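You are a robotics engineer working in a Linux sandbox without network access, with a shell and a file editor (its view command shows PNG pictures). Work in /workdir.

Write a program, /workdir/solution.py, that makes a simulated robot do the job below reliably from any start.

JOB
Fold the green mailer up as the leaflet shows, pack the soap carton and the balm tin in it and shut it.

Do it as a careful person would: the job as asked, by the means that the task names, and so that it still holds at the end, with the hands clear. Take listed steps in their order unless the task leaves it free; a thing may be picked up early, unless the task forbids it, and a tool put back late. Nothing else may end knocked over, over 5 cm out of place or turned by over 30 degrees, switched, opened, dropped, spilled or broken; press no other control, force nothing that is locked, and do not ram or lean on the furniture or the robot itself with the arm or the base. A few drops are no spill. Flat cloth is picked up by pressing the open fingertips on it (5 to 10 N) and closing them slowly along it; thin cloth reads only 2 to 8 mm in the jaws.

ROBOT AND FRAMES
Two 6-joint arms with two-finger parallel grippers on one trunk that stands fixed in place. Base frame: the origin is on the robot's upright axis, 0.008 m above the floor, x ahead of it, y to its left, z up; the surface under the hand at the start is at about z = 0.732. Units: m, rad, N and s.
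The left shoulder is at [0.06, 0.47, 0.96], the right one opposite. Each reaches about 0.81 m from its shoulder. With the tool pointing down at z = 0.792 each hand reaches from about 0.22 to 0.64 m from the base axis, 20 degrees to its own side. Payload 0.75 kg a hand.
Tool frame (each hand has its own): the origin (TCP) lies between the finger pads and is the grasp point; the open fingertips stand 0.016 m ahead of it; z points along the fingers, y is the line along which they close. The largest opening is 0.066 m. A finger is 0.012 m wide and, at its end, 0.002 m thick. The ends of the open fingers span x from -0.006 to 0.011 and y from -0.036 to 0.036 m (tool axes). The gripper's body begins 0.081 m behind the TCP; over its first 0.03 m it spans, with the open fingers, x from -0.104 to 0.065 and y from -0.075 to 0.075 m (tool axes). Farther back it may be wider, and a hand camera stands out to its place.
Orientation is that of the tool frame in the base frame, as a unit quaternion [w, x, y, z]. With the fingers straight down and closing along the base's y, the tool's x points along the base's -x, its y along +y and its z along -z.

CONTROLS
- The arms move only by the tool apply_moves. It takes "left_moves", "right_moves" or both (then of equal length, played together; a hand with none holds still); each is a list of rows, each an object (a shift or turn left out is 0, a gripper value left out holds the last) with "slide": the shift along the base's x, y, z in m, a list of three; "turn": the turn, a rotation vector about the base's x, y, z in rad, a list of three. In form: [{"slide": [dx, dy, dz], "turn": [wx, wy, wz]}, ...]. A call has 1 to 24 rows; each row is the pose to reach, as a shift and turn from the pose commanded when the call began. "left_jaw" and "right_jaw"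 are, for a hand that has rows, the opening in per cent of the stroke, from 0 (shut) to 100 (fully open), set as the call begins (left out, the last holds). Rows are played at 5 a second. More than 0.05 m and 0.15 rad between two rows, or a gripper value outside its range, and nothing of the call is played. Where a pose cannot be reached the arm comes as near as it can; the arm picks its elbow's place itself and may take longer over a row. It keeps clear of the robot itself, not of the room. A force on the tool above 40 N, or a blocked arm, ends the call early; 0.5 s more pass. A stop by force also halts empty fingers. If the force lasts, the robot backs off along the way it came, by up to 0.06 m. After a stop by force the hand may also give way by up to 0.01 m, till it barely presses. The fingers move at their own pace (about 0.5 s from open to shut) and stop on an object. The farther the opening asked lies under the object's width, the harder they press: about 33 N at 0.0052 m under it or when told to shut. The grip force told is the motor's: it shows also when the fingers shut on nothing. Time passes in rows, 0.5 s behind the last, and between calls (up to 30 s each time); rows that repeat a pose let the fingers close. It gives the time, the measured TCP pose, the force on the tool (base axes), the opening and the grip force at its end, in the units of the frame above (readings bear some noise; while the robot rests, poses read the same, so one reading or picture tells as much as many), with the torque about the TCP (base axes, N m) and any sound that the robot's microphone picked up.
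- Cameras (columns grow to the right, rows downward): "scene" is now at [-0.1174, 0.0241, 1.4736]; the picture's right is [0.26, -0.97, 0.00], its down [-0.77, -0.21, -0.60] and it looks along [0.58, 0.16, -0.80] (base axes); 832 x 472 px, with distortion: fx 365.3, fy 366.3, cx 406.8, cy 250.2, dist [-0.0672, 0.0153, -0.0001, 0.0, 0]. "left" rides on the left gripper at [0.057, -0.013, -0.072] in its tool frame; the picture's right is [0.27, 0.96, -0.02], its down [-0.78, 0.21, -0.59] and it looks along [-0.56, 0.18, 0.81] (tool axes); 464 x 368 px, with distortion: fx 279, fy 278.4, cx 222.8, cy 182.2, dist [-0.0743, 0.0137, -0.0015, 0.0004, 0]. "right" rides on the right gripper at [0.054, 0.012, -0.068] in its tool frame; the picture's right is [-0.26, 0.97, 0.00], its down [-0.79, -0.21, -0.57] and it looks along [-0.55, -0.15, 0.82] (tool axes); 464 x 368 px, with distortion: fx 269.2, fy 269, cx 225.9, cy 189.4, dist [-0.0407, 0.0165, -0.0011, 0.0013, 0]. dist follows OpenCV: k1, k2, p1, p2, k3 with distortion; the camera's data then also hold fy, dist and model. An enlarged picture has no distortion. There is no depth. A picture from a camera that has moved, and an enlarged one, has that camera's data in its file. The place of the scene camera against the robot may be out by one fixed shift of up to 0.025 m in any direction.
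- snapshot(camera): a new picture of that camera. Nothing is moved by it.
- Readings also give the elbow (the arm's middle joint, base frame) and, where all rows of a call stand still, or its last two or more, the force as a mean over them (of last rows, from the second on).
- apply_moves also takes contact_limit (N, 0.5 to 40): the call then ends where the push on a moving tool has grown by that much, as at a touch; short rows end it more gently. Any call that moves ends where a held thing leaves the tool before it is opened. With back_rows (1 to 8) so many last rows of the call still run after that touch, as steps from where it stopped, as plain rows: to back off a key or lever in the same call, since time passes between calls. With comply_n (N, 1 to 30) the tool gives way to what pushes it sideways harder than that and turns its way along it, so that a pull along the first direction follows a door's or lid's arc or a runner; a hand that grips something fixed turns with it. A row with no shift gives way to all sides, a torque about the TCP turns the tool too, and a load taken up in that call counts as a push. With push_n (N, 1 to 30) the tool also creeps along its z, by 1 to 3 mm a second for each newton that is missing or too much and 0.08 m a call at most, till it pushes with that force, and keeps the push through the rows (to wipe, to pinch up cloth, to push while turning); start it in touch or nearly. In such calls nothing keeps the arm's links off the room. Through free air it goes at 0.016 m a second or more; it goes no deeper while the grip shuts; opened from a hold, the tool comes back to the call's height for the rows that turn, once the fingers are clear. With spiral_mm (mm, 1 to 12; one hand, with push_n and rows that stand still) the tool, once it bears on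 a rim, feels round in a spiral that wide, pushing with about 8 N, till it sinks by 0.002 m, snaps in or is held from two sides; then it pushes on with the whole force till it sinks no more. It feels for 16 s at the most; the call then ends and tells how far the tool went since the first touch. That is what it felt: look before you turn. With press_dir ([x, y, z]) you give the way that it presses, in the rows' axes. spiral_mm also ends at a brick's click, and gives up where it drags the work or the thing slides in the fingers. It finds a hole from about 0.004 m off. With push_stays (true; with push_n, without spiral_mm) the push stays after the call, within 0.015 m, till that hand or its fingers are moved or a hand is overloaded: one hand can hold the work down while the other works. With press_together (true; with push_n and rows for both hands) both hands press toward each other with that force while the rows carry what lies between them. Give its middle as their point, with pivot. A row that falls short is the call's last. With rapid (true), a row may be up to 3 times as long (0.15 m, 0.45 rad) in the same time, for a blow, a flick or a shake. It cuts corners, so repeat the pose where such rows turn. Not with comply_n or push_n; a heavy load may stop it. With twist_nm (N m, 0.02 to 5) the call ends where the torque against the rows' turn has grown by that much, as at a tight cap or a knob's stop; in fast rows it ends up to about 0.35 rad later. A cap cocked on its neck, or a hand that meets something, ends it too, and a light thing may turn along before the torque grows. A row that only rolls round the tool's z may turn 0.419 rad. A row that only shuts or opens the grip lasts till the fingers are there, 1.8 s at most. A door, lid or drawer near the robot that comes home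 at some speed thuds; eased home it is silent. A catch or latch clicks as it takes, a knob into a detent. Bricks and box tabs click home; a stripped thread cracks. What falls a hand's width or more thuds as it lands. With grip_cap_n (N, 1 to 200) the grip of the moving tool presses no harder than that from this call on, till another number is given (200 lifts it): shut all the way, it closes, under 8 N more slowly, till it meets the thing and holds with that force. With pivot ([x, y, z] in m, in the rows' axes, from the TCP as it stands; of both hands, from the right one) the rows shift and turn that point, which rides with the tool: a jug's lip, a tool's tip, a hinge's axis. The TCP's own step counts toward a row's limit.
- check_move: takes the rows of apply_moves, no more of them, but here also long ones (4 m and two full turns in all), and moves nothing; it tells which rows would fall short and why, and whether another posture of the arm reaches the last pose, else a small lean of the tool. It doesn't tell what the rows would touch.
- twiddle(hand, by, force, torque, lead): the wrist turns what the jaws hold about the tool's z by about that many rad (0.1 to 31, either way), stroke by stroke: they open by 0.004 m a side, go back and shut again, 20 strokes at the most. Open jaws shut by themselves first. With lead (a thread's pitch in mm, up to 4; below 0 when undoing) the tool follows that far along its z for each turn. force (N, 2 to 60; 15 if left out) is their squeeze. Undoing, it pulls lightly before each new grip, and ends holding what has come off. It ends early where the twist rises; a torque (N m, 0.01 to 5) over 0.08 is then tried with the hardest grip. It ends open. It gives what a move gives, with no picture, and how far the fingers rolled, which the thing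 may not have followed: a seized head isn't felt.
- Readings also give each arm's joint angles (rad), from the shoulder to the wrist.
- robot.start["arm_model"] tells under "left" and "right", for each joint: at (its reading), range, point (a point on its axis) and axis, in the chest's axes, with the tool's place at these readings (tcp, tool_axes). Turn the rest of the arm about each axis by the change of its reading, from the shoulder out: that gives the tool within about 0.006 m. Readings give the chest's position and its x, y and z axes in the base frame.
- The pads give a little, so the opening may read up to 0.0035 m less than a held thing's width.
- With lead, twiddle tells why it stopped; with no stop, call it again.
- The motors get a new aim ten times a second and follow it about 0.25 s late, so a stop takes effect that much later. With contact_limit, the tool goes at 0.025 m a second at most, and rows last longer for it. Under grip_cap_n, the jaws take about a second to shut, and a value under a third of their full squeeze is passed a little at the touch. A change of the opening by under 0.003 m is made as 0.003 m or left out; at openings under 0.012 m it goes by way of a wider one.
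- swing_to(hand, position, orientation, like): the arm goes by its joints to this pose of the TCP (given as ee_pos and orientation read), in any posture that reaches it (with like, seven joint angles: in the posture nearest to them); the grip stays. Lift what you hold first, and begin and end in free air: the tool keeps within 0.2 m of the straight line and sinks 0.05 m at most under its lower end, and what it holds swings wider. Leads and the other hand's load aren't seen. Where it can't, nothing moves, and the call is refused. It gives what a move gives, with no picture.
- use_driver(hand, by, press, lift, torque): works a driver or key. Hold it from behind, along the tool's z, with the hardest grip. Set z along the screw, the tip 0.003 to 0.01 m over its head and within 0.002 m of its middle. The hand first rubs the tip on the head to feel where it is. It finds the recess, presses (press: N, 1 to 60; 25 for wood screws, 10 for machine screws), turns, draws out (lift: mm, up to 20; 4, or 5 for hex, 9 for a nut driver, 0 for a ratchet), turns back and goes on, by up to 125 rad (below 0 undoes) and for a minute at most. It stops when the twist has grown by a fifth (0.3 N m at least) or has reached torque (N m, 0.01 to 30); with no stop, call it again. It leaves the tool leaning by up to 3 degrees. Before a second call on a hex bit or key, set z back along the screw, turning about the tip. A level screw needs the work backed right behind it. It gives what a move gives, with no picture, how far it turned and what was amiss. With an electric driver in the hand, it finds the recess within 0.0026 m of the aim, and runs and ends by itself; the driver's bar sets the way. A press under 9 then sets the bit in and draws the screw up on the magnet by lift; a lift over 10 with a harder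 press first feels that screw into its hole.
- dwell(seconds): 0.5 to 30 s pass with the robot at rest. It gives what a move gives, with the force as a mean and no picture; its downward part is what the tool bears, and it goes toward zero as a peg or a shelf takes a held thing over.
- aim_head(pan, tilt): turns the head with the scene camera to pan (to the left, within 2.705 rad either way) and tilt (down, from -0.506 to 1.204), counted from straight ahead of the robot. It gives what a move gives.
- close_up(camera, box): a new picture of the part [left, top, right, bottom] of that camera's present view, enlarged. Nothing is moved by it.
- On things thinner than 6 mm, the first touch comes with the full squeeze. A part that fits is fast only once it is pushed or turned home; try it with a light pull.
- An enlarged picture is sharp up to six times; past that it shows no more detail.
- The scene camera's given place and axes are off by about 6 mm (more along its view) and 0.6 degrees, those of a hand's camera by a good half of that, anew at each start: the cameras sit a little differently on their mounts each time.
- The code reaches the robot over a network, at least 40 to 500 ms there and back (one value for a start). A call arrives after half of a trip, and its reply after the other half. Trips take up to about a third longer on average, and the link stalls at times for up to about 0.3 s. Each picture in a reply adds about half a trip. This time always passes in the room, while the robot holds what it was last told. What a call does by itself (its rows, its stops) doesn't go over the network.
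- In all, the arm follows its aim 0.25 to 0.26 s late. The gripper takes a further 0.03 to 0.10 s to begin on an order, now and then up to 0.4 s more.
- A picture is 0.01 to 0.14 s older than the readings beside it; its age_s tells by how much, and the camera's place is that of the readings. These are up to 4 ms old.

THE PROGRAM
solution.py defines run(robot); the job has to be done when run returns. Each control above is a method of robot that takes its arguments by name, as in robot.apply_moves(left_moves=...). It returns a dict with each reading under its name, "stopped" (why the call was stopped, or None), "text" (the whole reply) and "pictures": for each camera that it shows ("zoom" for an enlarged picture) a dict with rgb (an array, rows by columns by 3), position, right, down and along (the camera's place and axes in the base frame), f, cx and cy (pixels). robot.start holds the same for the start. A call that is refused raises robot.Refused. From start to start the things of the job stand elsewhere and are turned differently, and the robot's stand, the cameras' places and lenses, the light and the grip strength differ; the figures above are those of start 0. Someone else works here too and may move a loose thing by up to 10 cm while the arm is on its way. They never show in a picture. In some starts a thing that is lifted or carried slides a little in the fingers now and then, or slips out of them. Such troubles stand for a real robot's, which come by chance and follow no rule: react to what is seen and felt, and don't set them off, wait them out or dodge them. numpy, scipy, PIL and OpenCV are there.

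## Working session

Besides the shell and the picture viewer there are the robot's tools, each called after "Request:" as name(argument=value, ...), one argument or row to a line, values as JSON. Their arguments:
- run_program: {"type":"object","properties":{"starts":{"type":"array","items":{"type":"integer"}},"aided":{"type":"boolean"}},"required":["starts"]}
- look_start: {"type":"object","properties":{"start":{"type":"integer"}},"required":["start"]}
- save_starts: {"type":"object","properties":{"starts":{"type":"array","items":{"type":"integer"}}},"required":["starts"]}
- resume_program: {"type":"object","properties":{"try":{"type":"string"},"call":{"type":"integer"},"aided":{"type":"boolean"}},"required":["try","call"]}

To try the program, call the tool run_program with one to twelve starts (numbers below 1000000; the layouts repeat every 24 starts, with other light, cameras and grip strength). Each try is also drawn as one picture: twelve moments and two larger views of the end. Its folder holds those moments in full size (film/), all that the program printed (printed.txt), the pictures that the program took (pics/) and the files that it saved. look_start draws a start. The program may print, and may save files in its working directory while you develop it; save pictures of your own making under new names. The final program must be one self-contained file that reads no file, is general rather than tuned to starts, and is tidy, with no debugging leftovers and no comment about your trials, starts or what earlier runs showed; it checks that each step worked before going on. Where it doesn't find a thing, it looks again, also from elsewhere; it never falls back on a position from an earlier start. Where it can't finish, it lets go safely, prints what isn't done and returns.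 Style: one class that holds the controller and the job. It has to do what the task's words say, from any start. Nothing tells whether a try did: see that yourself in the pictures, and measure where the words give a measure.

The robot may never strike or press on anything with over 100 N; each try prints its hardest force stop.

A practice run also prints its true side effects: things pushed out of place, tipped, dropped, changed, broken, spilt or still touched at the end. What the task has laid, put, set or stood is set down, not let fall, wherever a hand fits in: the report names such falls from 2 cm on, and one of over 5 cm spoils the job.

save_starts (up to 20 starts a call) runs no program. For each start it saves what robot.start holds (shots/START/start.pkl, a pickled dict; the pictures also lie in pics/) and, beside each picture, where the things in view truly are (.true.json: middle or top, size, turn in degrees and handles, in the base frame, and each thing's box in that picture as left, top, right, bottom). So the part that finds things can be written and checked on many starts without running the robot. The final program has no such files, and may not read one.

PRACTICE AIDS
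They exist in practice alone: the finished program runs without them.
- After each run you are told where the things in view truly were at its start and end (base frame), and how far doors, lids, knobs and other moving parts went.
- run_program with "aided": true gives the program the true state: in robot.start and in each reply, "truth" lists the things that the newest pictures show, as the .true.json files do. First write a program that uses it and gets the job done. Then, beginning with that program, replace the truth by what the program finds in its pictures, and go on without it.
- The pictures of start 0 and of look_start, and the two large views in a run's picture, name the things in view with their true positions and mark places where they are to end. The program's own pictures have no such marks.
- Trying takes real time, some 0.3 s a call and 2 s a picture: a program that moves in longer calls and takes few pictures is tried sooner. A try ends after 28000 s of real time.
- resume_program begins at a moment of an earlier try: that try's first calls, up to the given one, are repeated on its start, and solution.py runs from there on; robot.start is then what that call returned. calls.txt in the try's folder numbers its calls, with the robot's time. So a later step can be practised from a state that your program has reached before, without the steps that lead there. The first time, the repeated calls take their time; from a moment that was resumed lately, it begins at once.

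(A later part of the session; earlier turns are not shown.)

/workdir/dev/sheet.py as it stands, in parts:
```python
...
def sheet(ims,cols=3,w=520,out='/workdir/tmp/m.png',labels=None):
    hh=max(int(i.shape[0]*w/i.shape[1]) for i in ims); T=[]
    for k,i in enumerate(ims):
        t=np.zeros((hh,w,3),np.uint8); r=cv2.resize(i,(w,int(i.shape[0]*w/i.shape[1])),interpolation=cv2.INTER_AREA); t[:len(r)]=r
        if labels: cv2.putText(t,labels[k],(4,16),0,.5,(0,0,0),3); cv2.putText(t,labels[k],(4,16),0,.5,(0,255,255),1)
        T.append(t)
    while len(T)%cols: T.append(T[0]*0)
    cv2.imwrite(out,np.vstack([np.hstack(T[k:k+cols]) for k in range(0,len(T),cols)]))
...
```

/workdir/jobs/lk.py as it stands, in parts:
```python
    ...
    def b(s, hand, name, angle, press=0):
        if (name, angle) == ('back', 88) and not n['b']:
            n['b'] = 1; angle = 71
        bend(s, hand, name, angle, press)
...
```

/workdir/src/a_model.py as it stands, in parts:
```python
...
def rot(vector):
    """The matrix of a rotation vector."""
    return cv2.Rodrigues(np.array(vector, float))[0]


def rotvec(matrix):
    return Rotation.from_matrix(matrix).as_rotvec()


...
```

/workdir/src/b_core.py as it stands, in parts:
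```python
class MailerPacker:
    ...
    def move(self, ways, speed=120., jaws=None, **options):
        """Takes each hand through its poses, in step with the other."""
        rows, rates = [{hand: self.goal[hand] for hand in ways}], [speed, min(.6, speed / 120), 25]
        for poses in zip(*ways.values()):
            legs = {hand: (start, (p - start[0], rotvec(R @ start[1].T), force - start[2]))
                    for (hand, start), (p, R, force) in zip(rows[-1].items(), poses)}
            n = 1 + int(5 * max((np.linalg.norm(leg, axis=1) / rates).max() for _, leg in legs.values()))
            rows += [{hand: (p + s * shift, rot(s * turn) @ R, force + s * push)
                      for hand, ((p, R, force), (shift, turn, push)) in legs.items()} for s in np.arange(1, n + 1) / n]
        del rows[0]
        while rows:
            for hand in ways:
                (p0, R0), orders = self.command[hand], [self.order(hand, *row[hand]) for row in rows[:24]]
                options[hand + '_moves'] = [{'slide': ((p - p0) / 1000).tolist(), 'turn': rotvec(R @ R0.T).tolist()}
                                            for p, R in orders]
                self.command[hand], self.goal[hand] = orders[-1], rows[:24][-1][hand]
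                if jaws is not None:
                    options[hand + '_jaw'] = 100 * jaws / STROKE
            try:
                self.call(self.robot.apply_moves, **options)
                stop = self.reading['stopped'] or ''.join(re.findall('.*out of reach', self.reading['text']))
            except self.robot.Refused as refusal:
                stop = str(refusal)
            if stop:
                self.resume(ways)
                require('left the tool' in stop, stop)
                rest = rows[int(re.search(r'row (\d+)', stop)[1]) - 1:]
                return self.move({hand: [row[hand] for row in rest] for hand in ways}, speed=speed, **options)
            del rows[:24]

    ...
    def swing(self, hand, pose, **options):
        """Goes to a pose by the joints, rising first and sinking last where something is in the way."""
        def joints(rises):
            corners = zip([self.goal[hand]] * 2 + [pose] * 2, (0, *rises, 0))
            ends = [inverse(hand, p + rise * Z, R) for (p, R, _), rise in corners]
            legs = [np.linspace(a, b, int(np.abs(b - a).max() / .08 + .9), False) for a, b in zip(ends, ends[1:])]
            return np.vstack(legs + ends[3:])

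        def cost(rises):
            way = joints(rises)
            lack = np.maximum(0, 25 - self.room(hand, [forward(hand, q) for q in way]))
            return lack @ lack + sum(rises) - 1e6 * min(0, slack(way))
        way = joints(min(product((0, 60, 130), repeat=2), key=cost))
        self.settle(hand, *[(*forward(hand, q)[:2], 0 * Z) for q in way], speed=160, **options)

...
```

Request:
run_program(
  starts=[21,45],
  aided=true,
)

```text
start 21: the program ran to its end; ended at 943 s after 374 calls; force stops 4, the hardest at 40 N; side effects: none; picture: runs/104_start21/film.png
truly, at the start (base frame, m): green mailer middle [0.33, 0.113, 0.743], turned -64.0 degrees; soap carton middle [0.41, -0.213, 0.759], turned -141.0 degrees; green mailer inside top [0.334, 0.115, 0.744], turned -64.0 degrees; balm tin middle [0.335, -0.157, 0.757], turned 104.0 degrees; order board middle [0.364, -0.183, 0.745], turned 66.0 degrees; green mailer right front ear middle [0.303, -0.028, 0.743], turned to -0.0 degrees (shut 90.0, open 0.0); green mailer right inner wall middle [0.415, -0.061, 0.743], turned to 0.0 degrees (shut 90.0, open 0.0); green mailer right wall top middle [0.4, -0.03, 0.743], turned to 0.0 degrees (shut 90.0, open 0.0); green mailer back wall middle [0.409, 0.152, 0.743], turned to -0.0 degrees (shut 90.0, open 0.0); green mailer front wall middle [0.251, 0.075, 0.743], turned to 0.0 degrees (shut 90.0, open 0.0); green mailer right outer wall middle [0.385, 0.001, 0.743], turned to -0.0 degrees (shut 90.0, open 0.0); green mailer left outer wall middle [0.275, 0.226, 0.743], turned to -0.0 degrees (shut 90.0, open 0.0); green mailer left back ear middle [0.358, 0.255, 0.743], turned to 0.0 degrees (shut 90.0, open 0.0);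 green mailer left front ear middle [0.202, 0.179, 0.743], turned to -0.0 degrees (shut 90.0, open 0.0); green mailer left wall top middle [0.26, 0.257, 0.743], turned to 0.0 degrees (shut 90.0, open 0.0); green mailer right back ear middle [0.458, 0.048, 0.743], turned to 0.0 degrees (shut 90.0, open 0.0)
truly, at the end (base frame, m): green mailer middle [0.353, 0.103, 0.743], turned -47.0 degrees; soap carton middle [0.41, -0.213, 0.759], turned -141.0 degrees; green mailer inside top [0.356, 0.106, 0.744], turned -47.0 degrees; balm tin middle [0.335, -0.157, 0.757], turned 104.0 degrees; order board middle [0.364, -0.183, 0.745], turned 66.0 degrees; green mailer left lid wing middle [0.336, 0.231, 0.858], turned to 0.2 degrees (shut 90.0, open 0.0); green mailer tuck flap middle [0.419, 0.165, 0.938], turned to 20.7 degrees (shut 90.0, open 0.0); green mailer right front ear middle [0.391, 0.016, 0.773], turned to 89.5 degrees (shut 90.0, open 0.0); green mailer right wall top middle [0.414, 0.037, 0.806], turned to 80.8 degrees (shut 90.0, open 0.0); green mailer lid middle [0.407, 0.154, 0.858], turned to -17.9 degrees (shut 90.0, open 0.0); green mailer left wall top middle [0.291, 0.17, 0.806], turned to 81.8 degrees (shut 90.0, open 0.0); green mailer right outer wall middle [0.416, 0.035, 0.775], turned to 89.6 degrees (shut 90.0, open 0.0); green mailer right inner wall middle [0.411, 0.04, 0.776], turned to 98.5 degrees (shut 90.0, open 0.0); green mailer left outer wall middle [0.289, 0.172, 0.775], turned to 89.6 degrees (shut 90.0, open 0.0); green mailer left inner wall middle [0.294, 0.167, 0.776], turned to 97.5 degrees (shut 90.0, open 0.0); green mailer front wall middle [0.311, 0.065, 0.774], turned to 89.4 degrees (shut 90.0, open 0.0)
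truly, parts that move: green mailer right front ear turns from 90 (shut) to 0 (open) degrees: -0 at the start, -7.9 to 147.6 on the way, 89.5 at the end; green mailer right inner wall turns from 90 (shut) to 0 (open) degrees: 0 at the start, 0 to 110.2 on the way, 98.5 at the end; green mailer right wall top turns from 90 (shut) to 0 (open) degrees: 0 at the start, 0 to 93.8 on the way, 80.8 at the end; green mailer back wall turns from 90 (shut) to 0 (open) degrees: -0 at the start, -0 to 136 on the way, 89.4 at the end; green mailer front wall turns from 90 (shut) to 0 (open) degrees: 0 at the start, 0 to 140.2 on the way, 89.4 at the end; green mailer right outer wall turns from 90 (shut) to 0 (open) degrees: -0 at the start, -0.5 to 100.4 on the way, 89.6 at the end; green mailer left outer wall turns from 90 (shut) to 0 (open) degrees: -0 at the start, -0 to 90.4 on the way, 89.6 at the end; green mailer left back ear turns from 90 (shut) to 0 (open) degrees: 0 at the start, -2.1 to 139.3 on the way, 89.5 at the end

start 45: the program ran to its end; ended at 871 s after 385 calls; force stops 0; side effects: none; picture: runs/104_start45/film.png
truly, at the start (base frame, m): green mailer middle [0.33, 0.113, 0.743], turned -64.0 degrees; soap carton middle [0.41, -0.213, 0.759], turned -141.0 degrees; green mailer inside top [0.334, 0.115, 0.744], turned -64.0 degrees; balm tin middle [0.335, -0.157, 0.757], turned 104.0 degrees; green mailer back wall middle [0.409, 0.152, 0.743], turned to -0.0 degrees (shut 90.0, open 0.0); green mailer left back ear middle [0.357, 0.255, 0.743], turned to 0.0 degrees (shut 90.0, open 0.0); green mailer left outer wall middle [0.275, 0.226, 0.743], turned to -0.0 degrees (shut 90.0, open 0.0); order board middle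 [0.364, -0.183, 0.745], turned 66.0 degrees; green mailer lid middle [0.487, 0.19, 0.743], turned to -0.0 degrees (shut 90.0, open 0.0); green mailer left lid wing middle [0.441, 0.285, 0.743], turned to 0.0 degrees (shut 90.0, open 0.0); green mailer left wall top middle [0.26, 0.257, 0.743], turned to 0.0 degrees (shut 90.0, open 0.0); green mailer left inner wall middle [0.245, 0.288, 0.743], turned to 0.0 degrees (shut 90.0, open 0.0); green mailer front wall middle [0.251, 0.075, 0.743], turned to 0.0 degrees (shut 90.0, open 0.0); green mailer right back ear middle [0.458, 0.048, 0.743], turned to 0.0 degrees (shut 90.0, open 0.0); green mailer left front ear middle [0.202, 0.179, 0.743], turned to -0.0 degrees (shut 90.0, open 0.0); green mailer right front ear middle [0.303, -0.028, 0.743], turned to -0.0 degrees (shut 90.0, open 0.0)
truly, at the end (base frame, m): green mailer middle [0.352, 0.106, 0.743], turned -46.0 degrees; soap carton middle [0.41, -0.213, 0.759], turned -141.0 degrees; green mailer inside top [0.355, 0.109, 0.744], turned -46.0 degrees; balm tin middle [0.335, -0.157, 0.757], turned 104.0 degrees; order board middle [0.364, -0.183, 0.745], turned 66.0 degrees; green mailer left lid wing middle [0.332, 0.233, 0.859], turned to 0.0 degrees (shut 90.0, open 0.0); green mailer tuck flap middle [0.415, 0.166, 0.939], turned to 20.8 degrees (shut 90.0, open 0.0); green mailer right front ear middle [0.391, 0.019, 0.773], turned to 89.5 degrees (shut 90.0, open 0.0); green mailer right wall top middle [0.414, 0.041, 0.807], turned to 80.3 degrees (shut 90.0, open 0.0); green mailer lid middle [0.405, 0.157, 0.858], turned to -16.3 degrees (shut 90.0, open 0.0); green mailer left wall top middle [0.29, 0.171, 0.806], turned to 80.7 degrees (shut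 90.0, open 0.0); green mailer right outer wall middle [0.416, 0.038, 0.775], turned to 89.6 degrees (shut 90.0, open 0.0); green mailer left outer wall middle [0.287, 0.174, 0.775], turned to 89.6 degrees (shut 90.0, open 0.0); green mailer right inner wall middle [0.411, 0.043, 0.776], turned to 98.9 degrees (shut 90.0, open 0.0); green mailer left inner wall middle [0.292, 0.169, 0.776], turned to 98.5 degrees (shut 90.0, open 0.0); green mailer front wall middle [0.311, 0.067, 0.774], turned to 89.3 degrees (shut 90.0, open 0.0)
truly, parts that move: green mailer back wall turns from 90 (shut) to 0 (open) degrees: -0 at the start, -0 to 136 on the way, 89.3 at the end; green mailer left back ear turns from 90 (shut) to 0 (open) degrees: 0 at the start, -2 to 146.9 on the way, 89.5 at the end; green mailer left outer wall turns from 90 (shut) to 0 (open) degrees: -0 at the start, -0 to 90.4 on the way, 89.6 at the end; green mailer lid turns from 90 (shut) to 0 (open) degrees: -0 at the start, -34 to 8.6 on the way, -16.3 at the end; green mailer left lid wing turns from 90 (shut) to 0 (open) degrees: 0 at the start, 0 to 0 on the way, 0 at the end; green mailer left wall top turns from 90 (shut) to 0 (open) degrees: 0 at the start, 0 to 99.2 on the way, 80.7 at the end; green mailer left inner wall turns from 90 (shut) to 0 (open) degrees: 0 at the start, 0 to 109.5 on the way, 98.5 at the end; green mailer front wall turns from 90 (shut) to 0 (open) degrees: 0 at the start, 0 to 140.2 on the way, 89.3 at the end
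```

```bash
cd /workdir && ./rs 104 30; for s in 21 45; do echo; grep -E "^[0-9]+ (fit|!|=====)" runs/104_start$s/log.txt | awk '$1>205' | cut -c1-190; done
```

```text
## runs/104_start21 374 ===== clear_tray
233  !tight bend rq1 -0.11
235  !tight bend rq1 -0.04
250 #stop apply_moves stopped in row 4 (right hand): the force on the tool passed its limit at 40 N (the readings are from after the stop); the comman
256 #stop apply_moves stopped in row 3 (right hand): the force on the tool passed its limit at 40 N (the readings are from after the stop); the comman
262 #stop apply_moves stopped in row 4 (right hand): the force on the tool passed its limit at 40 N (the readings are from after the stop); the comman
266 #stop apply_moves stopped in row 13 (right hand): the force on the tool passed its limit at 40 N (the readings are from after the stop); the comma
268  ! Could not lock the right side: stopped in row 13 (right hand): the force on the tool passed its limit at 40 N (the readings are from after the 
313 lock_side !heard: click, click
314  !clicks 2
355 lock_side !heard: click, click
356  !clicks 2
## runs/104_start45 385 ===== clear_tray
243  !tight bend rq1 -0.1
245  !tight bend rq1 -0.03
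277  !clicks 0
281  ! Could not lock the right side: the tabs of the right side did not click home
312 hand !NOFIT 24/30 [0. 0. 0.]
325 lock_side !heard: click, click
326  !clicks 2
366 lock_side !heard: click, click
367  !clicks 2

213 fit 197/222 367,185,741,-90 off -1,-0,0,1 t0 f=90 b=62 tuck=21 LfE=93 LbE=82 Lo=0(#9) RfE=94 RbE=96 Ro=45
220 fit 179/210 335,110,741,-88 off -0,1,0,0 t0 f=83 b=64 tuck=19 LfE=95 LbE=82 Lo=0(#8) RfE=88 RbE=94 Ro=44
228 fit 177/193 336,112,742,-88 off -0,-0,-0,1 t0 f=83 b=72 tuck=18 LfE=95 LbE=89 Lo=0(#8) RfE=84 RbE=91 Ro=44
233 !tight bend rq1 -0.11
235 !tight bend rq1 -0.04
239 fit 149/179 340,109,742,-87 off -2,2,2,1 t1 f=83 b=71 lid=-17 tuck=14 LfE=94 LbE=86 Lo=0(#8) RfE=82 RbE=92 Ro=43
247 ===== pinch_right
268 ! Could not lock the right side: stopped in row 13 (right hand): the force on the tool passed its limit at 40 N (the readings are from after the stop); the commanded pose is now the meas
278 fit 200/240 333,127,741,-92 off -2,-1,0,0 t0 f=66 b=71 lid=-21 tuck=21 LfE=97 LbE=84 Lo=0(#8) RfE=80 RbE=88 Ro=56 Rt=19(#38) Ri=37(#17)
282 fit 214/253 332,126,741,-92 off -1,-0,0,0 t0 f=67 b=70 lid=-19 tuck=20 LfE=95 LbE=83 Lo=0(#8) RfE=95(#88) RbE=96(#89) Ro=56 Rt=22 Ri=33(#17)
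292 fit 209/236 339,116,741,-88 off -1,-0,0,1 t0 f=83 b=69 lid=-18 tuck=20 LfE=95 LbE=83 Lo=0(#8) RfE=88 RbE=91 Ro=56 Rt=27 Ri=27
299 fit 205/214 341,122,741,-85 off -0,0,0,0 t0 f=83 b=88 lid=-18 tuck=21 LfE=95 LbE=89 Lo=0(#8) RfE=88 RbE=91 Ro=55 Rt=33 Ri=22
310 ===== pinch_right
314 !clicks 2
318 fit 167/173 342,120,741,-84 off -1,0,0,-0 t0 f=87 b=88 lid=-19 tuck=22 LfE=95 LbE=87 Lo=0(#8) RfE=80 RbE=91 Ro=89 Rt=63(#80) Ri=69(#100)
318 ===== fold_right_side
324 fit 126/172 341,120,741,-84 off 0,-0,0,0 t0 lid=-20 tuck=21 LfE=96 LbE=84
329 fit 139/184 341,121,741,-84 off -0,-0,0,0 t0 lid=-20 tuck=21 LfE=95 LbE=83
338 fit 207/217 395,114,741,-100 off -1,-0,0,1 t0 lid=-21 tuck=23 LfE=94 LbE=85 Lo=42
340 fit 212/219 394,114,741,-99 off -0,0,0,0 t0 lid=-21 tuck=24 LfE=94 LbE=85 Lo=42
348 ===== pinch_left
356 !clicks 2
360 fit 169/196 394,115,741,-100 off -1,1,0,-0 t0 lid=-20 tuck=22 LfE=95 LbE=85 Lo=89 Lt=46(#82) Li=58(#98)
360 ===== fold_left_side
362 fit 141/147 394,115,741,-100 off -1,1,0,-0 t0 lid=-19 tuck=22
374 ===== clear_tray

208 fit 209/221 368,184,740,-90 off -2,1,2,1 t1 f=90 b=61 tuck=21 LfE=95 LbE=88 RbE=86
214 fit 239/261 369,184,740,-90 off -2,2,2,0 t1 f=90 b=63 tuck=22 LfE=94 LbE=87 RfE=88 RbE=86
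214 ===== fold_ear_right_front
223 fit 211/239 367,186,740,-90 off -2,1,2,1 t0 f=90 b=63 tuck=21 LfE=98 LbE=87 Lo=0(#8) RfE=87 RbE=86 Ro=45
230 fit 205/245 336,110,740,-89 off -2,2,1,1 t0 f=83 b=65 tuck=23 LfE=98 LbE=87 Lo=0(#8) RfE=85 RbE=82 Ro=43
238 fit 190/212 337,111,741,-88 off -2,1,1,1 t0 f=83 b=72 tuck=22 LfE=97 LbE=90 Lo=0(#8) RfE=88 RbE=86 Ro=43
243 !tight bend rq1 -0.1
245 !tight bend rq1 -0.03
249 fit 197/208 338,107,741,-87 off -1,2,2,2 t1 f=83 b=69 lid=-16 tuck=19 LfE=97 LbE=87 Lo=0(#8) RfE=83 RbE=79 Ro=43
257 ===== pinch_right
277 !clicks 0
281 fit 148/175 331,116,741,-90 off -1,1,1,1 t0 f=66 b=68 lid=-14 tuck=20 LfE=96 LbE=91 Lo=0(#8) RfE=94 RbE=90 Ro=59 Rt=86 Ri=97
281 ! Could not lock the right side: the tabs of the right side did not click home
290 fit 189/229 335,115,741,-89 off -2,0,1,1 t0 f=66 b=70 lid=-18 tuck=21 LfE=97 LbE=88 Lo=0(#8) RfE=93 RbE=98 Ro=58 Rt=88(#29) Ri=96(#1)
294 fit 189/220 334,115,741,-89 off -1,0,1,1 t0 f=66 b=70 lid=-17 tuck=21 LfE=97 LbE=88 Lo=0(#8) RfE=94 RbE=98(#90) Ro=58 Rt=89 Ri=95
297 !tight take lq5 0.01
298 !tight jaws lq5 0.01
304 fit 196/227 336,116,741,-88 off -2,1,1,0 t0 f=83 b=69 lid=-16 tuck=20 LfE=96 LbE=87 Lo=0(#7) RfE=94 RbE=100(#90) Ro=57 Rt=90 Ri=94
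311 fit 176/194 338,117,741,-86 off -1,1,1,1 t0 f=83 b=89 lid=-18 tuck=22 LfE=95 LbE=86 Lo=0(#7) RfE=93 RbE=103 Ro=54 Rt=87(#29) Ri=98(#1)
322 ===== pinch_right
326 !clicks 2
330 fit 174/182 339,113,741,-84 off -1,2,1,-0 t0 f=87 b=89 lid=-18 tuck=22 LfE=95 LbE=87 Lo=0(#7) RfE=89 RbE=103(#90) Ro=89 Rt=57(#80) Ri=53(#99)
330 ===== fold_right_side
336 fit 118/167 337,115,741,-85 off 1,0,1,1 t0 lid=-17 tuck=18 LfE=100 LbE=88
341 fit 123/182 338,116,741,-85 off 0,-0,1,1 t0 lid=-17 tuck=19 LfE=100 LbE=88
350 fit 196/201 396,111,741,-99 off -0,2,1,0 t0 lid=-19 tuck=23 LfE=95 LbE=88 Lo=41
352 fit 199/205 396,111,741,-99 off -0,2,1,0 t0 lid=-19 tuck=24 LfE=95 LbE=88 Lo=41
363 ===== pinch_left
367 !clicks 2
371 fit 162/191 398,111,740,-100 off -1,3,1,1 t0 lid=-18 tuck=22 LfE=95 LbE=87 Lo=87 Lt=46(#80) Li=61(#99)
371 ===== fold_left_side
373 fit 136/139 398,111,740,-100 off -1,3,1,1 t0 lid=-18 tuck=22
385 ===== clear_tray
```

```bash
cd /workdir && cat runs/102_start14/printed.txt; ls runs/102_start14/pics/*.png | xargs -n1 basename | awk -F_ '$1>320' | tr '\n' ' '; sed -n '325,375p' runs/102_start14/calls.txt | tr '\n' ';'; cat dr; ls shots | grep -x -E "14|38|62|86"
```

```text
Could not pack the soap carton: row 7 steps farther than a row can; nothing moved
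The mailer is folded, packed and shut.
328_zoom.png 330_zoom.png 331_left.png 357_zoom.png 358_zoom.png 360_right.png 381_zoom.png 382_zoom.png 383_zoom.png 385_right.png 398_right.png 401_zoom.png 402_zoom.png 404_right.png 418_right.png 424_zoom.png 425_left.png 435_zoom.png 436_left.png 443_zoom.png 444_right.png 456_zoom.png 457_left.png 466_zoom.png 472_zoom.png 474_zoom.png 475_left.png 483_zoom.png 484_right.png 494_zoom.png 501_zoom.png 510_zoom.png 528_left.png 325 764.4 s apply_moves;326 765.5 s apply_moves;327 767.1 s apply_moves;328 768.9 s apply_moves;329 770.9 s apply_moves;330 772.5 s apply_moves;331 776.7 s apply_moves;332 776.9 s close_up;333 777.6 s close_up;334 778.3 s close_up;335 783.8 s apply_moves;336 784.1 s snapshot;337 786.2 s apply_moves;338 787.8 s apply_moves;339 789.5 s apply_moves;340 791.5 s apply_moves;341 797.1 s apply_moves;342 799.5 s apply_moves;343 801.2 s apply_moves;344 802.9 s apply_moves;345 804.7 s apply_moves;346 806.6 s apply_moves;347 808.1 s apply_moves;348 808.4 s snapshot;349 814.5 s apply_moves;350 818.8 s apply_moves;351 819.1 s close_up;352 820.4 s close_up;353 824.4 s apply_moves;354 824.6 s snapshot;355 826.5 s apply_moves;356 828.1 s apply_moves;357 829.8 s apply_moves;358 831.8 s apply_moves;359 837.5 s apply_moves;360 843.0 s apply_moves;361 846.0 s apply_moves;362 847.7 s apply_moves;363 849.5 s apply_moves;364 851.3 s apply_moves;365 853.3 s apply_moves;366 854.8 s apply_moves;367 855.1 s snapshot;368 860.9 s apply_moves;369 865.5 s apply_moves;370 866.4 s apply_moves;371 872.1 s apply_moves;372 874.5 s apply_moves;373 874.7 s close_up;374 876.0 s snapshot;375 877.4 s apply_moves;#!/bin/bash
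cd /workdir; for i in "$@"; do python3 dry.py $i | grep -v '^$' | grep -v '^=' | grep -v -E 'lift_side left|tuck/hull[24]|wing/hull1' | cut -c1-200 | head -8; grep '!' tmp/log.txt | head; done
```

```bash
cd /workdir && sed -n '310,335p' runs/102_start14/calls.txt | tr '\n' ';'; python3 - <<'E'
import sys,cv2; sys.path.insert(0,'/workdir/dev'); from sheet import sheet
fs='358_zoom 360_right 383_zoom 385_right 398_right 404_right'.split()
sheet([cv2.imread(f'/workdir/runs/102_start14/pics/{f}.png') for f in fs],3,560,labels=fs)
E
cat dry.py | head -60
```

```text
310 731.0 s close_up;311 731.8 s close_up;312 737.5 s apply_moves;313 737.7 s snapshot;314 740.0 s apply_moves;315 741.5 s apply_moves;316 743.2 s apply_moves;317 745.2 s apply_moves;318 750.9 s apply_moves;319 752.1 s swing_to;320 753.0 s swing_to;321 754.8 s apply_moves;322 760.4 s apply_moves;323 761.5 s apply_moves;324 763.4 s apply_moves;325 764.4 s apply_moves;326 765.5 s apply_moves;327 767.1 s apply_moves;328 768.9 s apply_moves;329 770.9 s apply_moves;330 772.5 s apply_moves;331 776.7 s apply_moves;332 776.9 s close_up;333 777.6 s close_up;334 778.3 s close_up;335 783.8 s apply_moves;"kinematic dry run: python3 dry.py START"
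import sys; sys.dont_write_bytecode=True
import sys,json,os,itertools,pickle; sys.path.insert(0,'/workdir'); os.chdir('/workdir/tmp')
import solution as S; from solution import *
PARTS=np.array([((-25,20),(-75,75),(90,115)),((-108,-62),(-23,23),(115,160)),((45,65),(-22,22),(88,108)),((-62,25),(-35,35),(113,240)),((-25,27),(-60,60),(50,90)),((-12,15),(-40,40),(15,50))],float)
PARTS[:,2]=16-PARTS[:,2,::-1]
PP=[np.array(list(itertools.product(*[np.linspace(a,b,max(2,int((b-a)/8))) for a,b in B]))) for B in PARTS]; PTS=np.vstack(PP); BODY=np.vstack(PP[:4])
dist=lambda P,parts:min(np.linalg.norm(P-np.clip(P,B[:,0],B[:,1]),axis=1).min() for B in parts)
class Dry:
    Refused=KeyError
    def __init__(s,i):
        s.start=pickle.load(open(f'/workdir/shots/{i}/start.pkl','rb')); s.start['truth']=json.load(open(f'/workdir/shots/{i}/pics/000_scene.true.json'))['things']; s.moved=False; s.swinging=False; s.c={}
    def swing_to(s,**k): return s.start
    def apply_moves(s,**k):
        d=s.d; s.moved=True; r=dict(d.reading)
        for h in SIDE:
            if h+'_moves' not in k: continue
            rows=k[h+'_moves']; p0=d.command[h][0]-1000*np.array(rows[-1]['slide']); R0=rot(rows[-1]['turn']).T@d.command[h][1]; w={}; q0=inverse(h,p0,R0); o=d.goal[OTHER[h]]
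            for row in rows:
                p,R=p0+1000*np.array(row['slide'])-7*Z,rot(row['turn'])@R0; q=inverse(h,p,R); P=BODY@R.T+p
                for j in range(6):
                    if not JOINT_LOW[j]<q[j]<JOINT_HIGH[j]: w[f'q{j}']=round(q[j],2)
                if abs(q-q0).max()>.5: w['jump']=1
                q0=q
                if np.any((P[:,0]<180)&(P[:,2]<843)): w['deck']=1
                if P[:,2].min()<d.state[2]+8: w['table']=round(P[:,2].min()-d.state[2])
                g=dist((PTS[::3]@R.T+p-o[0])@o[1],PARTS)
                if g<15: w['hands']=min(round(g),w.get('hands',99))
                if s.swinging:
                    card=rim_points(panel_frames(d.state[POSE],d.state[FOLDS]),Z)[0]; g=dist((card-p)@R,np.r_[PARTS,[[(-5,12),(-30,30),(0,16)]]])
                    if g<10:
                        D=np.linalg.norm(((card-p)@R)[:,None]-np.clip(((card-p)@R)[:,None],HULL[...,0],HULL[...,1]),axis=2); i,j=np.unravel_index(D.argmin(),D.shape); key=f'{NAMES[RIM_PANEL[i]]}/hull{j}'; w[key]=w.get(key,[])+[f'{rows.index(row)+1}/{len(rows)}:{g:.0f}']
                if h=='right' and np.any((P[:,1]<10)&(P[:,2]<d.state[2]+36)): w['items']=1
            if w: print('\n',d.robot.n+1,[f.name for f in traceback.extract_stack()[::-1] if f.name not in('move','go','settle','apply_moves','f','sw','swing')][0],h,{a:' '.join(b) if type(b)==list else float(b) for a,b in w.items()},np.degrees(q).round())
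            p,R,_=forward(h,d.posture(h,*d.goal[h][:2])); r[h+'_ee_pos']=p/1000; r[h+'_orientation']=np.roll(Rotation.from_matrix(R).as_quat(),1)
            if h+'_jaw' in k: r[h+'_gripper_width']=max(.002,k[h+'_jaw']*.00066)
        return r
    def __getattr__(s,n):
        return lambda **k:dict(s.d.reading,pictures=dict(s.start['pictures'],zoom=s.start['pictures']['scene']))
S.STIFFNESS*=1e6; r=Dry(int(sys.argv[1])); d=r.d=Dev(r); fit=d.fit_mailer
d.look=lambda *a,**k:True; S.require=lambda *a:None; d.dry=True; d.mark=lambda n:print("=",n,end=" ")
def sw(*a,**k):
    r.swinging=True; Dev.swing(d,*a,**k); r.swinging=False
d.swing=sw
seek=d.seek_mailer; d.seek_mailer=lambda a:seek(a) if a>100 else d.state.put([0,1,3],NEAR)
def spot(name,view,middle,reach):
    t=d.robot.T[name]; return 1,(middle if d.is_packed(middle) else np.r_[np.array(t['centre'][:2])*1000,middle[2]]),t['yaw']+np.arange(0,360,180 if 'soap' in name else 20)
d.spot=spot
job(d); print('calls',d.robot.n)
```

View /workdir/tmp/m.png

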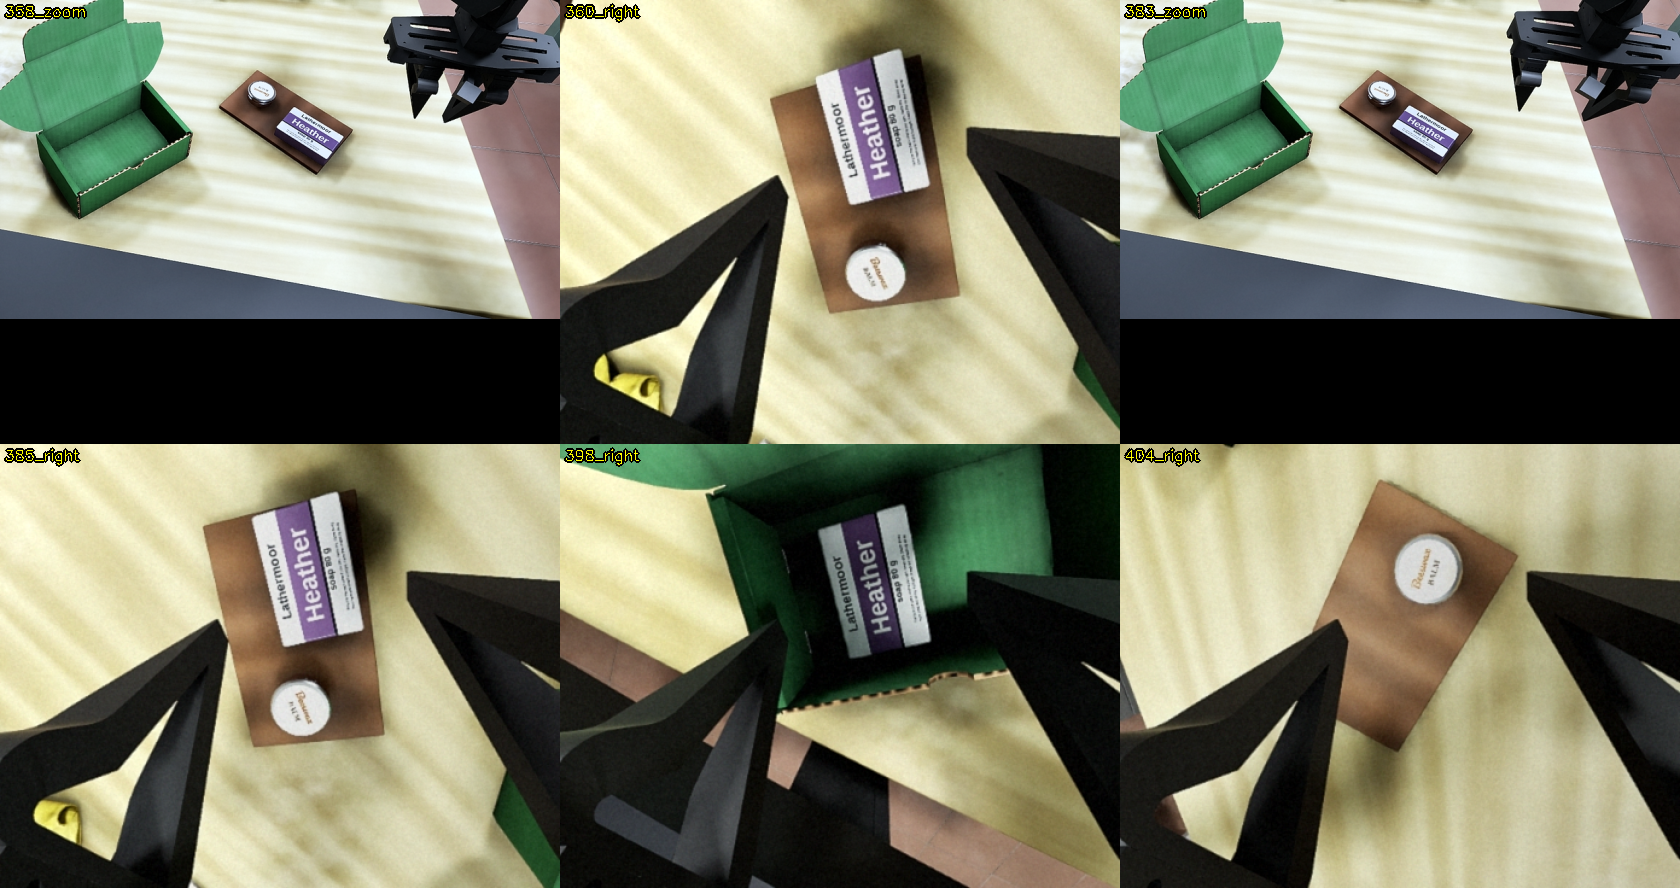

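```bash
cd /workdir && cat > tmp/e.py <<'E'
t=open('dry.py').read()
t=t.replace("            for row in rows:\n","            T=[np.eye(3)]+[rot(x['turn']) for x in rows]; BIG.append(max(np.linalg.norm(rotvec(b@a.T)) for a,b in zip(T,T[1:])))\n            for row in []:\n").replace("class Dry:","BIG=[]\nclass Dry:")+"\nprint(np.sort(BIG)[::-1][:8].round(3).tolist())\n"
open('tmp/dry2.py','w').write(t)
E
python3 tmp/e.py; ./mk a1; for s in 0 3 5 9; do python3 tmp/dry2.py $s | tail -2 | sed 's/.*calls/calls/' | tr '\n' ' '; echo; done
sed -i 's/min(.6, speed \/ 120)/min(.5, speed \/ 120)/' src/b_core.py; ./mk a1; for s in 0 3 5 9; do python3 tmp/dry2.py $s | tail -2 | sed 's/.*calls/calls/' | tr '\n' ' '; echo; done
```

```text
calls 412 [0.128, 0.124, 0.124, 0.124, 0.124, 0.123, 0.118, 0.117] 
calls 415 [0.128, 0.125, 0.118, 0.118, 0.117, 0.117, 0.117, 0.117] 
calls 419 [0.128, 0.127, 0.127, 0.127, 0.127, 0.126, 0.118, 0.117] 
calls 411 [0.128, 0.124, 0.123, 0.123, 0.123, 0.123, 0.119, 0.118] 
calls 415 [0.114, 0.107, 0.107, 0.107, 0.107, 0.103, 0.102, 0.101] 
calls 418 [0.115, 0.106, 0.103, 0.101, 0.101, 0.101, 0.101, 0.101] 
calls 425 [0.115, 0.107, 0.107, 0.107, 0.107, 0.104, 0.103, 0.102] 
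calls 416 [0.114, 0.108, 0.108, 0.108, 0.108, 0.103, 0.102, 0.101] 
```

Request:
save_starts(
  starts=[14,15,16,17,18,19,20,21,22,23],
)

```text
shots/14: start.pkl, pics/000_scene.true.json, pics/000_right.true.json, pics/000_left.true.json
shots/15: start.pkl, pics/000_scene.true.json, pics/000_right.true.json, pics/000_left.true.json
shots/16: start.pkl, pics/000_scene.true.json, pics/000_right.true.json, pics/000_left.true.json
shots/17: start.pkl, pics/000_scene.true.json, pics/000_right.true.json, pics/000_left.true.json
shots/18: start.pkl, pics/000_scene.true.json, pics/000_right.true.json, pics/000_left.true.json
shots/19: start.pkl, pics/000_scene.true.json, pics/000_right.true.json, pics/000_left.true.json
shots/20: start.pkl, pics/000_scene.true.json, pics/000_right.true.json, pics/000_left.true.json
shots/21: start.pkl, pics/000_scene.true.json, pics/000_right.true.json, pics/000_left.true.json
shots/22: start.pkl, pics/000_scene.true.json, pics/000_right.true.json, pics/000_left.true.json
shots/23: start.pkl, pics/000_scene.true.json, pics/000_right.true.json, pics/000_left.true.json
```

```bash
cd /workdir && for s in 14 15 16 17 18 19 20 21 22 23; do echo "## $s $(python3 tmp/dry2.py $s | tail -1)"; ./dr $s; done
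```

```text
## 14 [0.114, 0.106, 0.103, 0.103, 0.102, 0.102, 0.102, 0.102]
 414 call left {'tuck/hull0': '1/19:0'} [-23.  -4. 128. -28.  50.  86.]
calls 416
## 15 [0.115, 0.109, 0.109, 0.109, 0.109, 0.103, 0.102, 0.101]
 183 call left {'q5': 3.0} [ -7.  32. 141. -94.  64. 172.]
 420 call left {'tuck/hull0': '1/19:0'} [-23.  -4. 128. -28.  49.  86.]
calls 422
183 !tight lift_side lq5 0.03
## 16 [0.114, 0.111, 0.111, 0.11, 0.11, 0.103, 0.102, 0.101]
 121 call right {'right wing/hull0': '1/17:10'} [ 40.  51.  67.  59.  57. -47.]
 420 call left {'tuck/hull0': '1/19:0'} [-23.  -4. 128. -27.  50.  86.]
calls 422
## 17 [0.114, 0.11, 0.11, 0.11, 0.11, 0.103, 0.101, 0.101]
 122 call right {'right wing/hull0': '1/17:10'} [ 40.  51.  67.  59.  56. -47.]
 421 call left {'tuck/hull0': '1/19:0'} [-23.  -4. 128. -27.  50.  86.]
calls 423
## 18 [0.114, 0.111, 0.111, 0.111, 0.111, 0.103, 0.102, 0.102]
 121 call right {'right wing/hull0': '1/17:10'} [ 40.  51.  67.  59.  57. -47.]
 420 call left {'tuck/hull0': '1/19:0'} [-23.  -4. 128. -27.  50.  86.]
calls 422
## 19 [0.114, 0.11, 0.11, 0.11, 0.11, 0.102, 0.101, 0.099]
Could not pack the soap carton: the soap carton is not in the box
Could not pack the soap carton: the soap carton is not in the box
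Could not pack the soap carton: the soap carton is not in the box
calls 466
302 !tight drag rq1 0.03
309 !tight drag rq1 0.03
316 !tight drag rq1 0.03
323 !tight drag rq1 0.03
330 !tight drag rq1 0.03
344 !tight drag rq1 0.03
351 !tight drag rq1 0.03
358 !tight drag rq1 0.03
365 !tight drag rq1 0.03
372 !tight drag rq1 0.03
## 20 [0.115, 0.109, 0.109, 0.109, 0.109, 0.104, 0.103, 0.101]
 422 call left {'tuck/hull0': '1/19:0'} [-23.  -4. 128. -28.  49.  86.]
calls 424
## 21 [0.114, 0.103, 0.101, 0.101, 0.101, 0.101, 0.101, 0.101]
 412 call left {'tuck/hull0': '1/19:0'} [-23.  -4. 128. -27.  50.  86.]
calls 414
## 22 [0.115, 0.101, 0.099, 0.095, 0.095, 0.095, 0.095, 0.094]
Could not pack the soap carton: the soap carton is not in the box
Could not pack the soap carton: the soap carton is not in the box
Could not pack the soap carton: the soap carton is not in the box
calls 460
## 23 [0.114, 0.111, 0.111, 0.111, 0.111, 0.104, 0.103, 0.102]
 121 call right {'right wing/hull0': '1/17:10'} [ 40.  51.  67.  59.  57. -47.]
 419 call left {'tuck/hull0': '1/19:0'} [-23.  -4. 128. -27.  50.  85.]
calls 421
```

```bash
cd /workdir && sed -i "s/BIG.append(max(np.linalg.norm(rotvec(b@a.T)) for a,b in zip(T,T\[1:\])))/BIG.append(np.linalg.norm(np.diff([[0,0,0]]+[x['slide'] for x in rows],axis=0),axis=1).max())/" tmp/dry2.py; for s in 14 15 16 0 3 5; do echo "## $s $(python3 tmp/dry2.py $s | tail -1)"; done
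```

```text
## 14 [0.05, 0.049, 0.044, 0.037, 0.035, 0.035, 0.035, 0.034]
## 15 [0.044, 0.037, 0.036, 0.035, 0.035, 0.035, 0.035, 0.035]
## 16 [0.044, 0.036, 0.036, 0.036, 0.035, 0.035, 0.035, 0.035]
## 0 [0.044, 0.036, 0.036, 0.035, 0.035, 0.035, 0.035, 0.034]
## 3 [0.044, 0.044, 0.037, 0.035, 0.035, 0.035, 0.035, 0.034]
## 5 [0.044, 0.037, 0.037, 0.036, 0.036, 0.035, 0.035, 0.035]
```

```bash
cd /workdir && sed -i 's/min(.5, speed \/ 120)/min(.6, speed \/ 120)/; s/ for q in way\], speed=160, \*\*options)/ for q in way], **options)/' src/b_core.py; grep -n "for q in way\]" src/b_core.py; ./mk a1; for s in 14 15 0 3; do echo "## $s $(python3 tmp/dry2.py $s | tail -2 | sed 's/.*calls/calls/' | tr '\n' ' ')"; done; diff <(cat src_bak_102/[a-d]*.py) <(cat src/[a-d]*.py)
```

```text
322:            lack = np.maximum(0, 25 - self.room(hand, [forward(hand, q) for q in way]))
325:        self.settle(hand, *[(*forward(hand, q)[:2], 0 * Z) for q in way], **options)
## 14 calls 416 [0.035, 0.035, 0.034, 0.029, 0.029, 0.029, 0.029, 0.028] 
## 15 calls 421 [0.035, 0.03, 0.03, 0.03, 0.029, 0.029, 0.028, 0.028] 
## 0 calls 415 [0.035, 0.029, 0.029, 0.029, 0.029, 0.029, 0.028, 0.028] 
## 3 calls 421 [0.035, 0.029, 0.029, 0.029, 0.029, 0.029, 0.028, 0.028] 
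25d24
< LOCKED_THICKNESS = 9.3
232c231
<     """1 on green card, -1 on anything else that is bright, 0 on the dark robot."""
---
>     """1 on green card, also where glare makes it pale, -1 on anything else that is bright, 0 on the dark robot."""
234,235c233,236
<     card = (green > 1.12 * red + 4) & (green > blue + 3)
<     return np.where(card, 1, np.where(rgb.max(-1) > 90, -1, 0)).astype(np.float32)
---
>     card, bright = (green > 1.12 * red + 4) & (green > blue + 3), rgb.max(-1) > 90
>     table_tint = np.median(np.append((green - red)[bright & ~card], 0))
>     pale = (green > 190) & (green - red > max(8, table_tint + 20)) & (green > blue + 30)
>     return np.where(card | pale, 1, np.where(bright, -1, 0)).astype(np.float32)
667c668
<         self.settle(hand, *[(*forward(hand, q)[:2], 0 * Z) for q in way], speed=160, **options)
---
>         self.settle(hand, *[(*forward(hand, q)[:2], 0 * Z) for q in way], **options)
988a990,995
>         if self.clicks < 2:
>             self.park(hand)
>             self.look()
>             require(self.fold(hand + ' outer') > 78, f'the tabs of the {hand} side did not click home')
>         self.expect({f'{hand} {part}': angle for part, angle in LOCKED.items()}, 0)
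>         self.expect({'front': 89, 'back': 89}, 0)
992c999
<         pose, thinnest = partial(self.side_pose, hand, 90), STROKE
---
>         pose = partial(self.side_pose, hand, 90)
999,1004c1006,1007
<             thinnest = min(thinnest, self.opening(hand))
<             if self.clicks > 1:
<                 break
<         require(self.clicks or thinnest < LOCKED_THICKNESS, f'the tabs of the {hand} side did not click home')
<         self.expect({f'{hand} {part}': angle for part, angle in LOCKED.items()}, 0)
<         self.expect({'front': 89, 'back': 89}, 0)
---
>             if self.clicks >= 2:
>                 return
```

```bash
cd /workdir && ./mkfinal && awk 'length>120' solution.py | wc -l && cp solution.py tmp/final_105.py
```

```text
1288 solution.py
0
```

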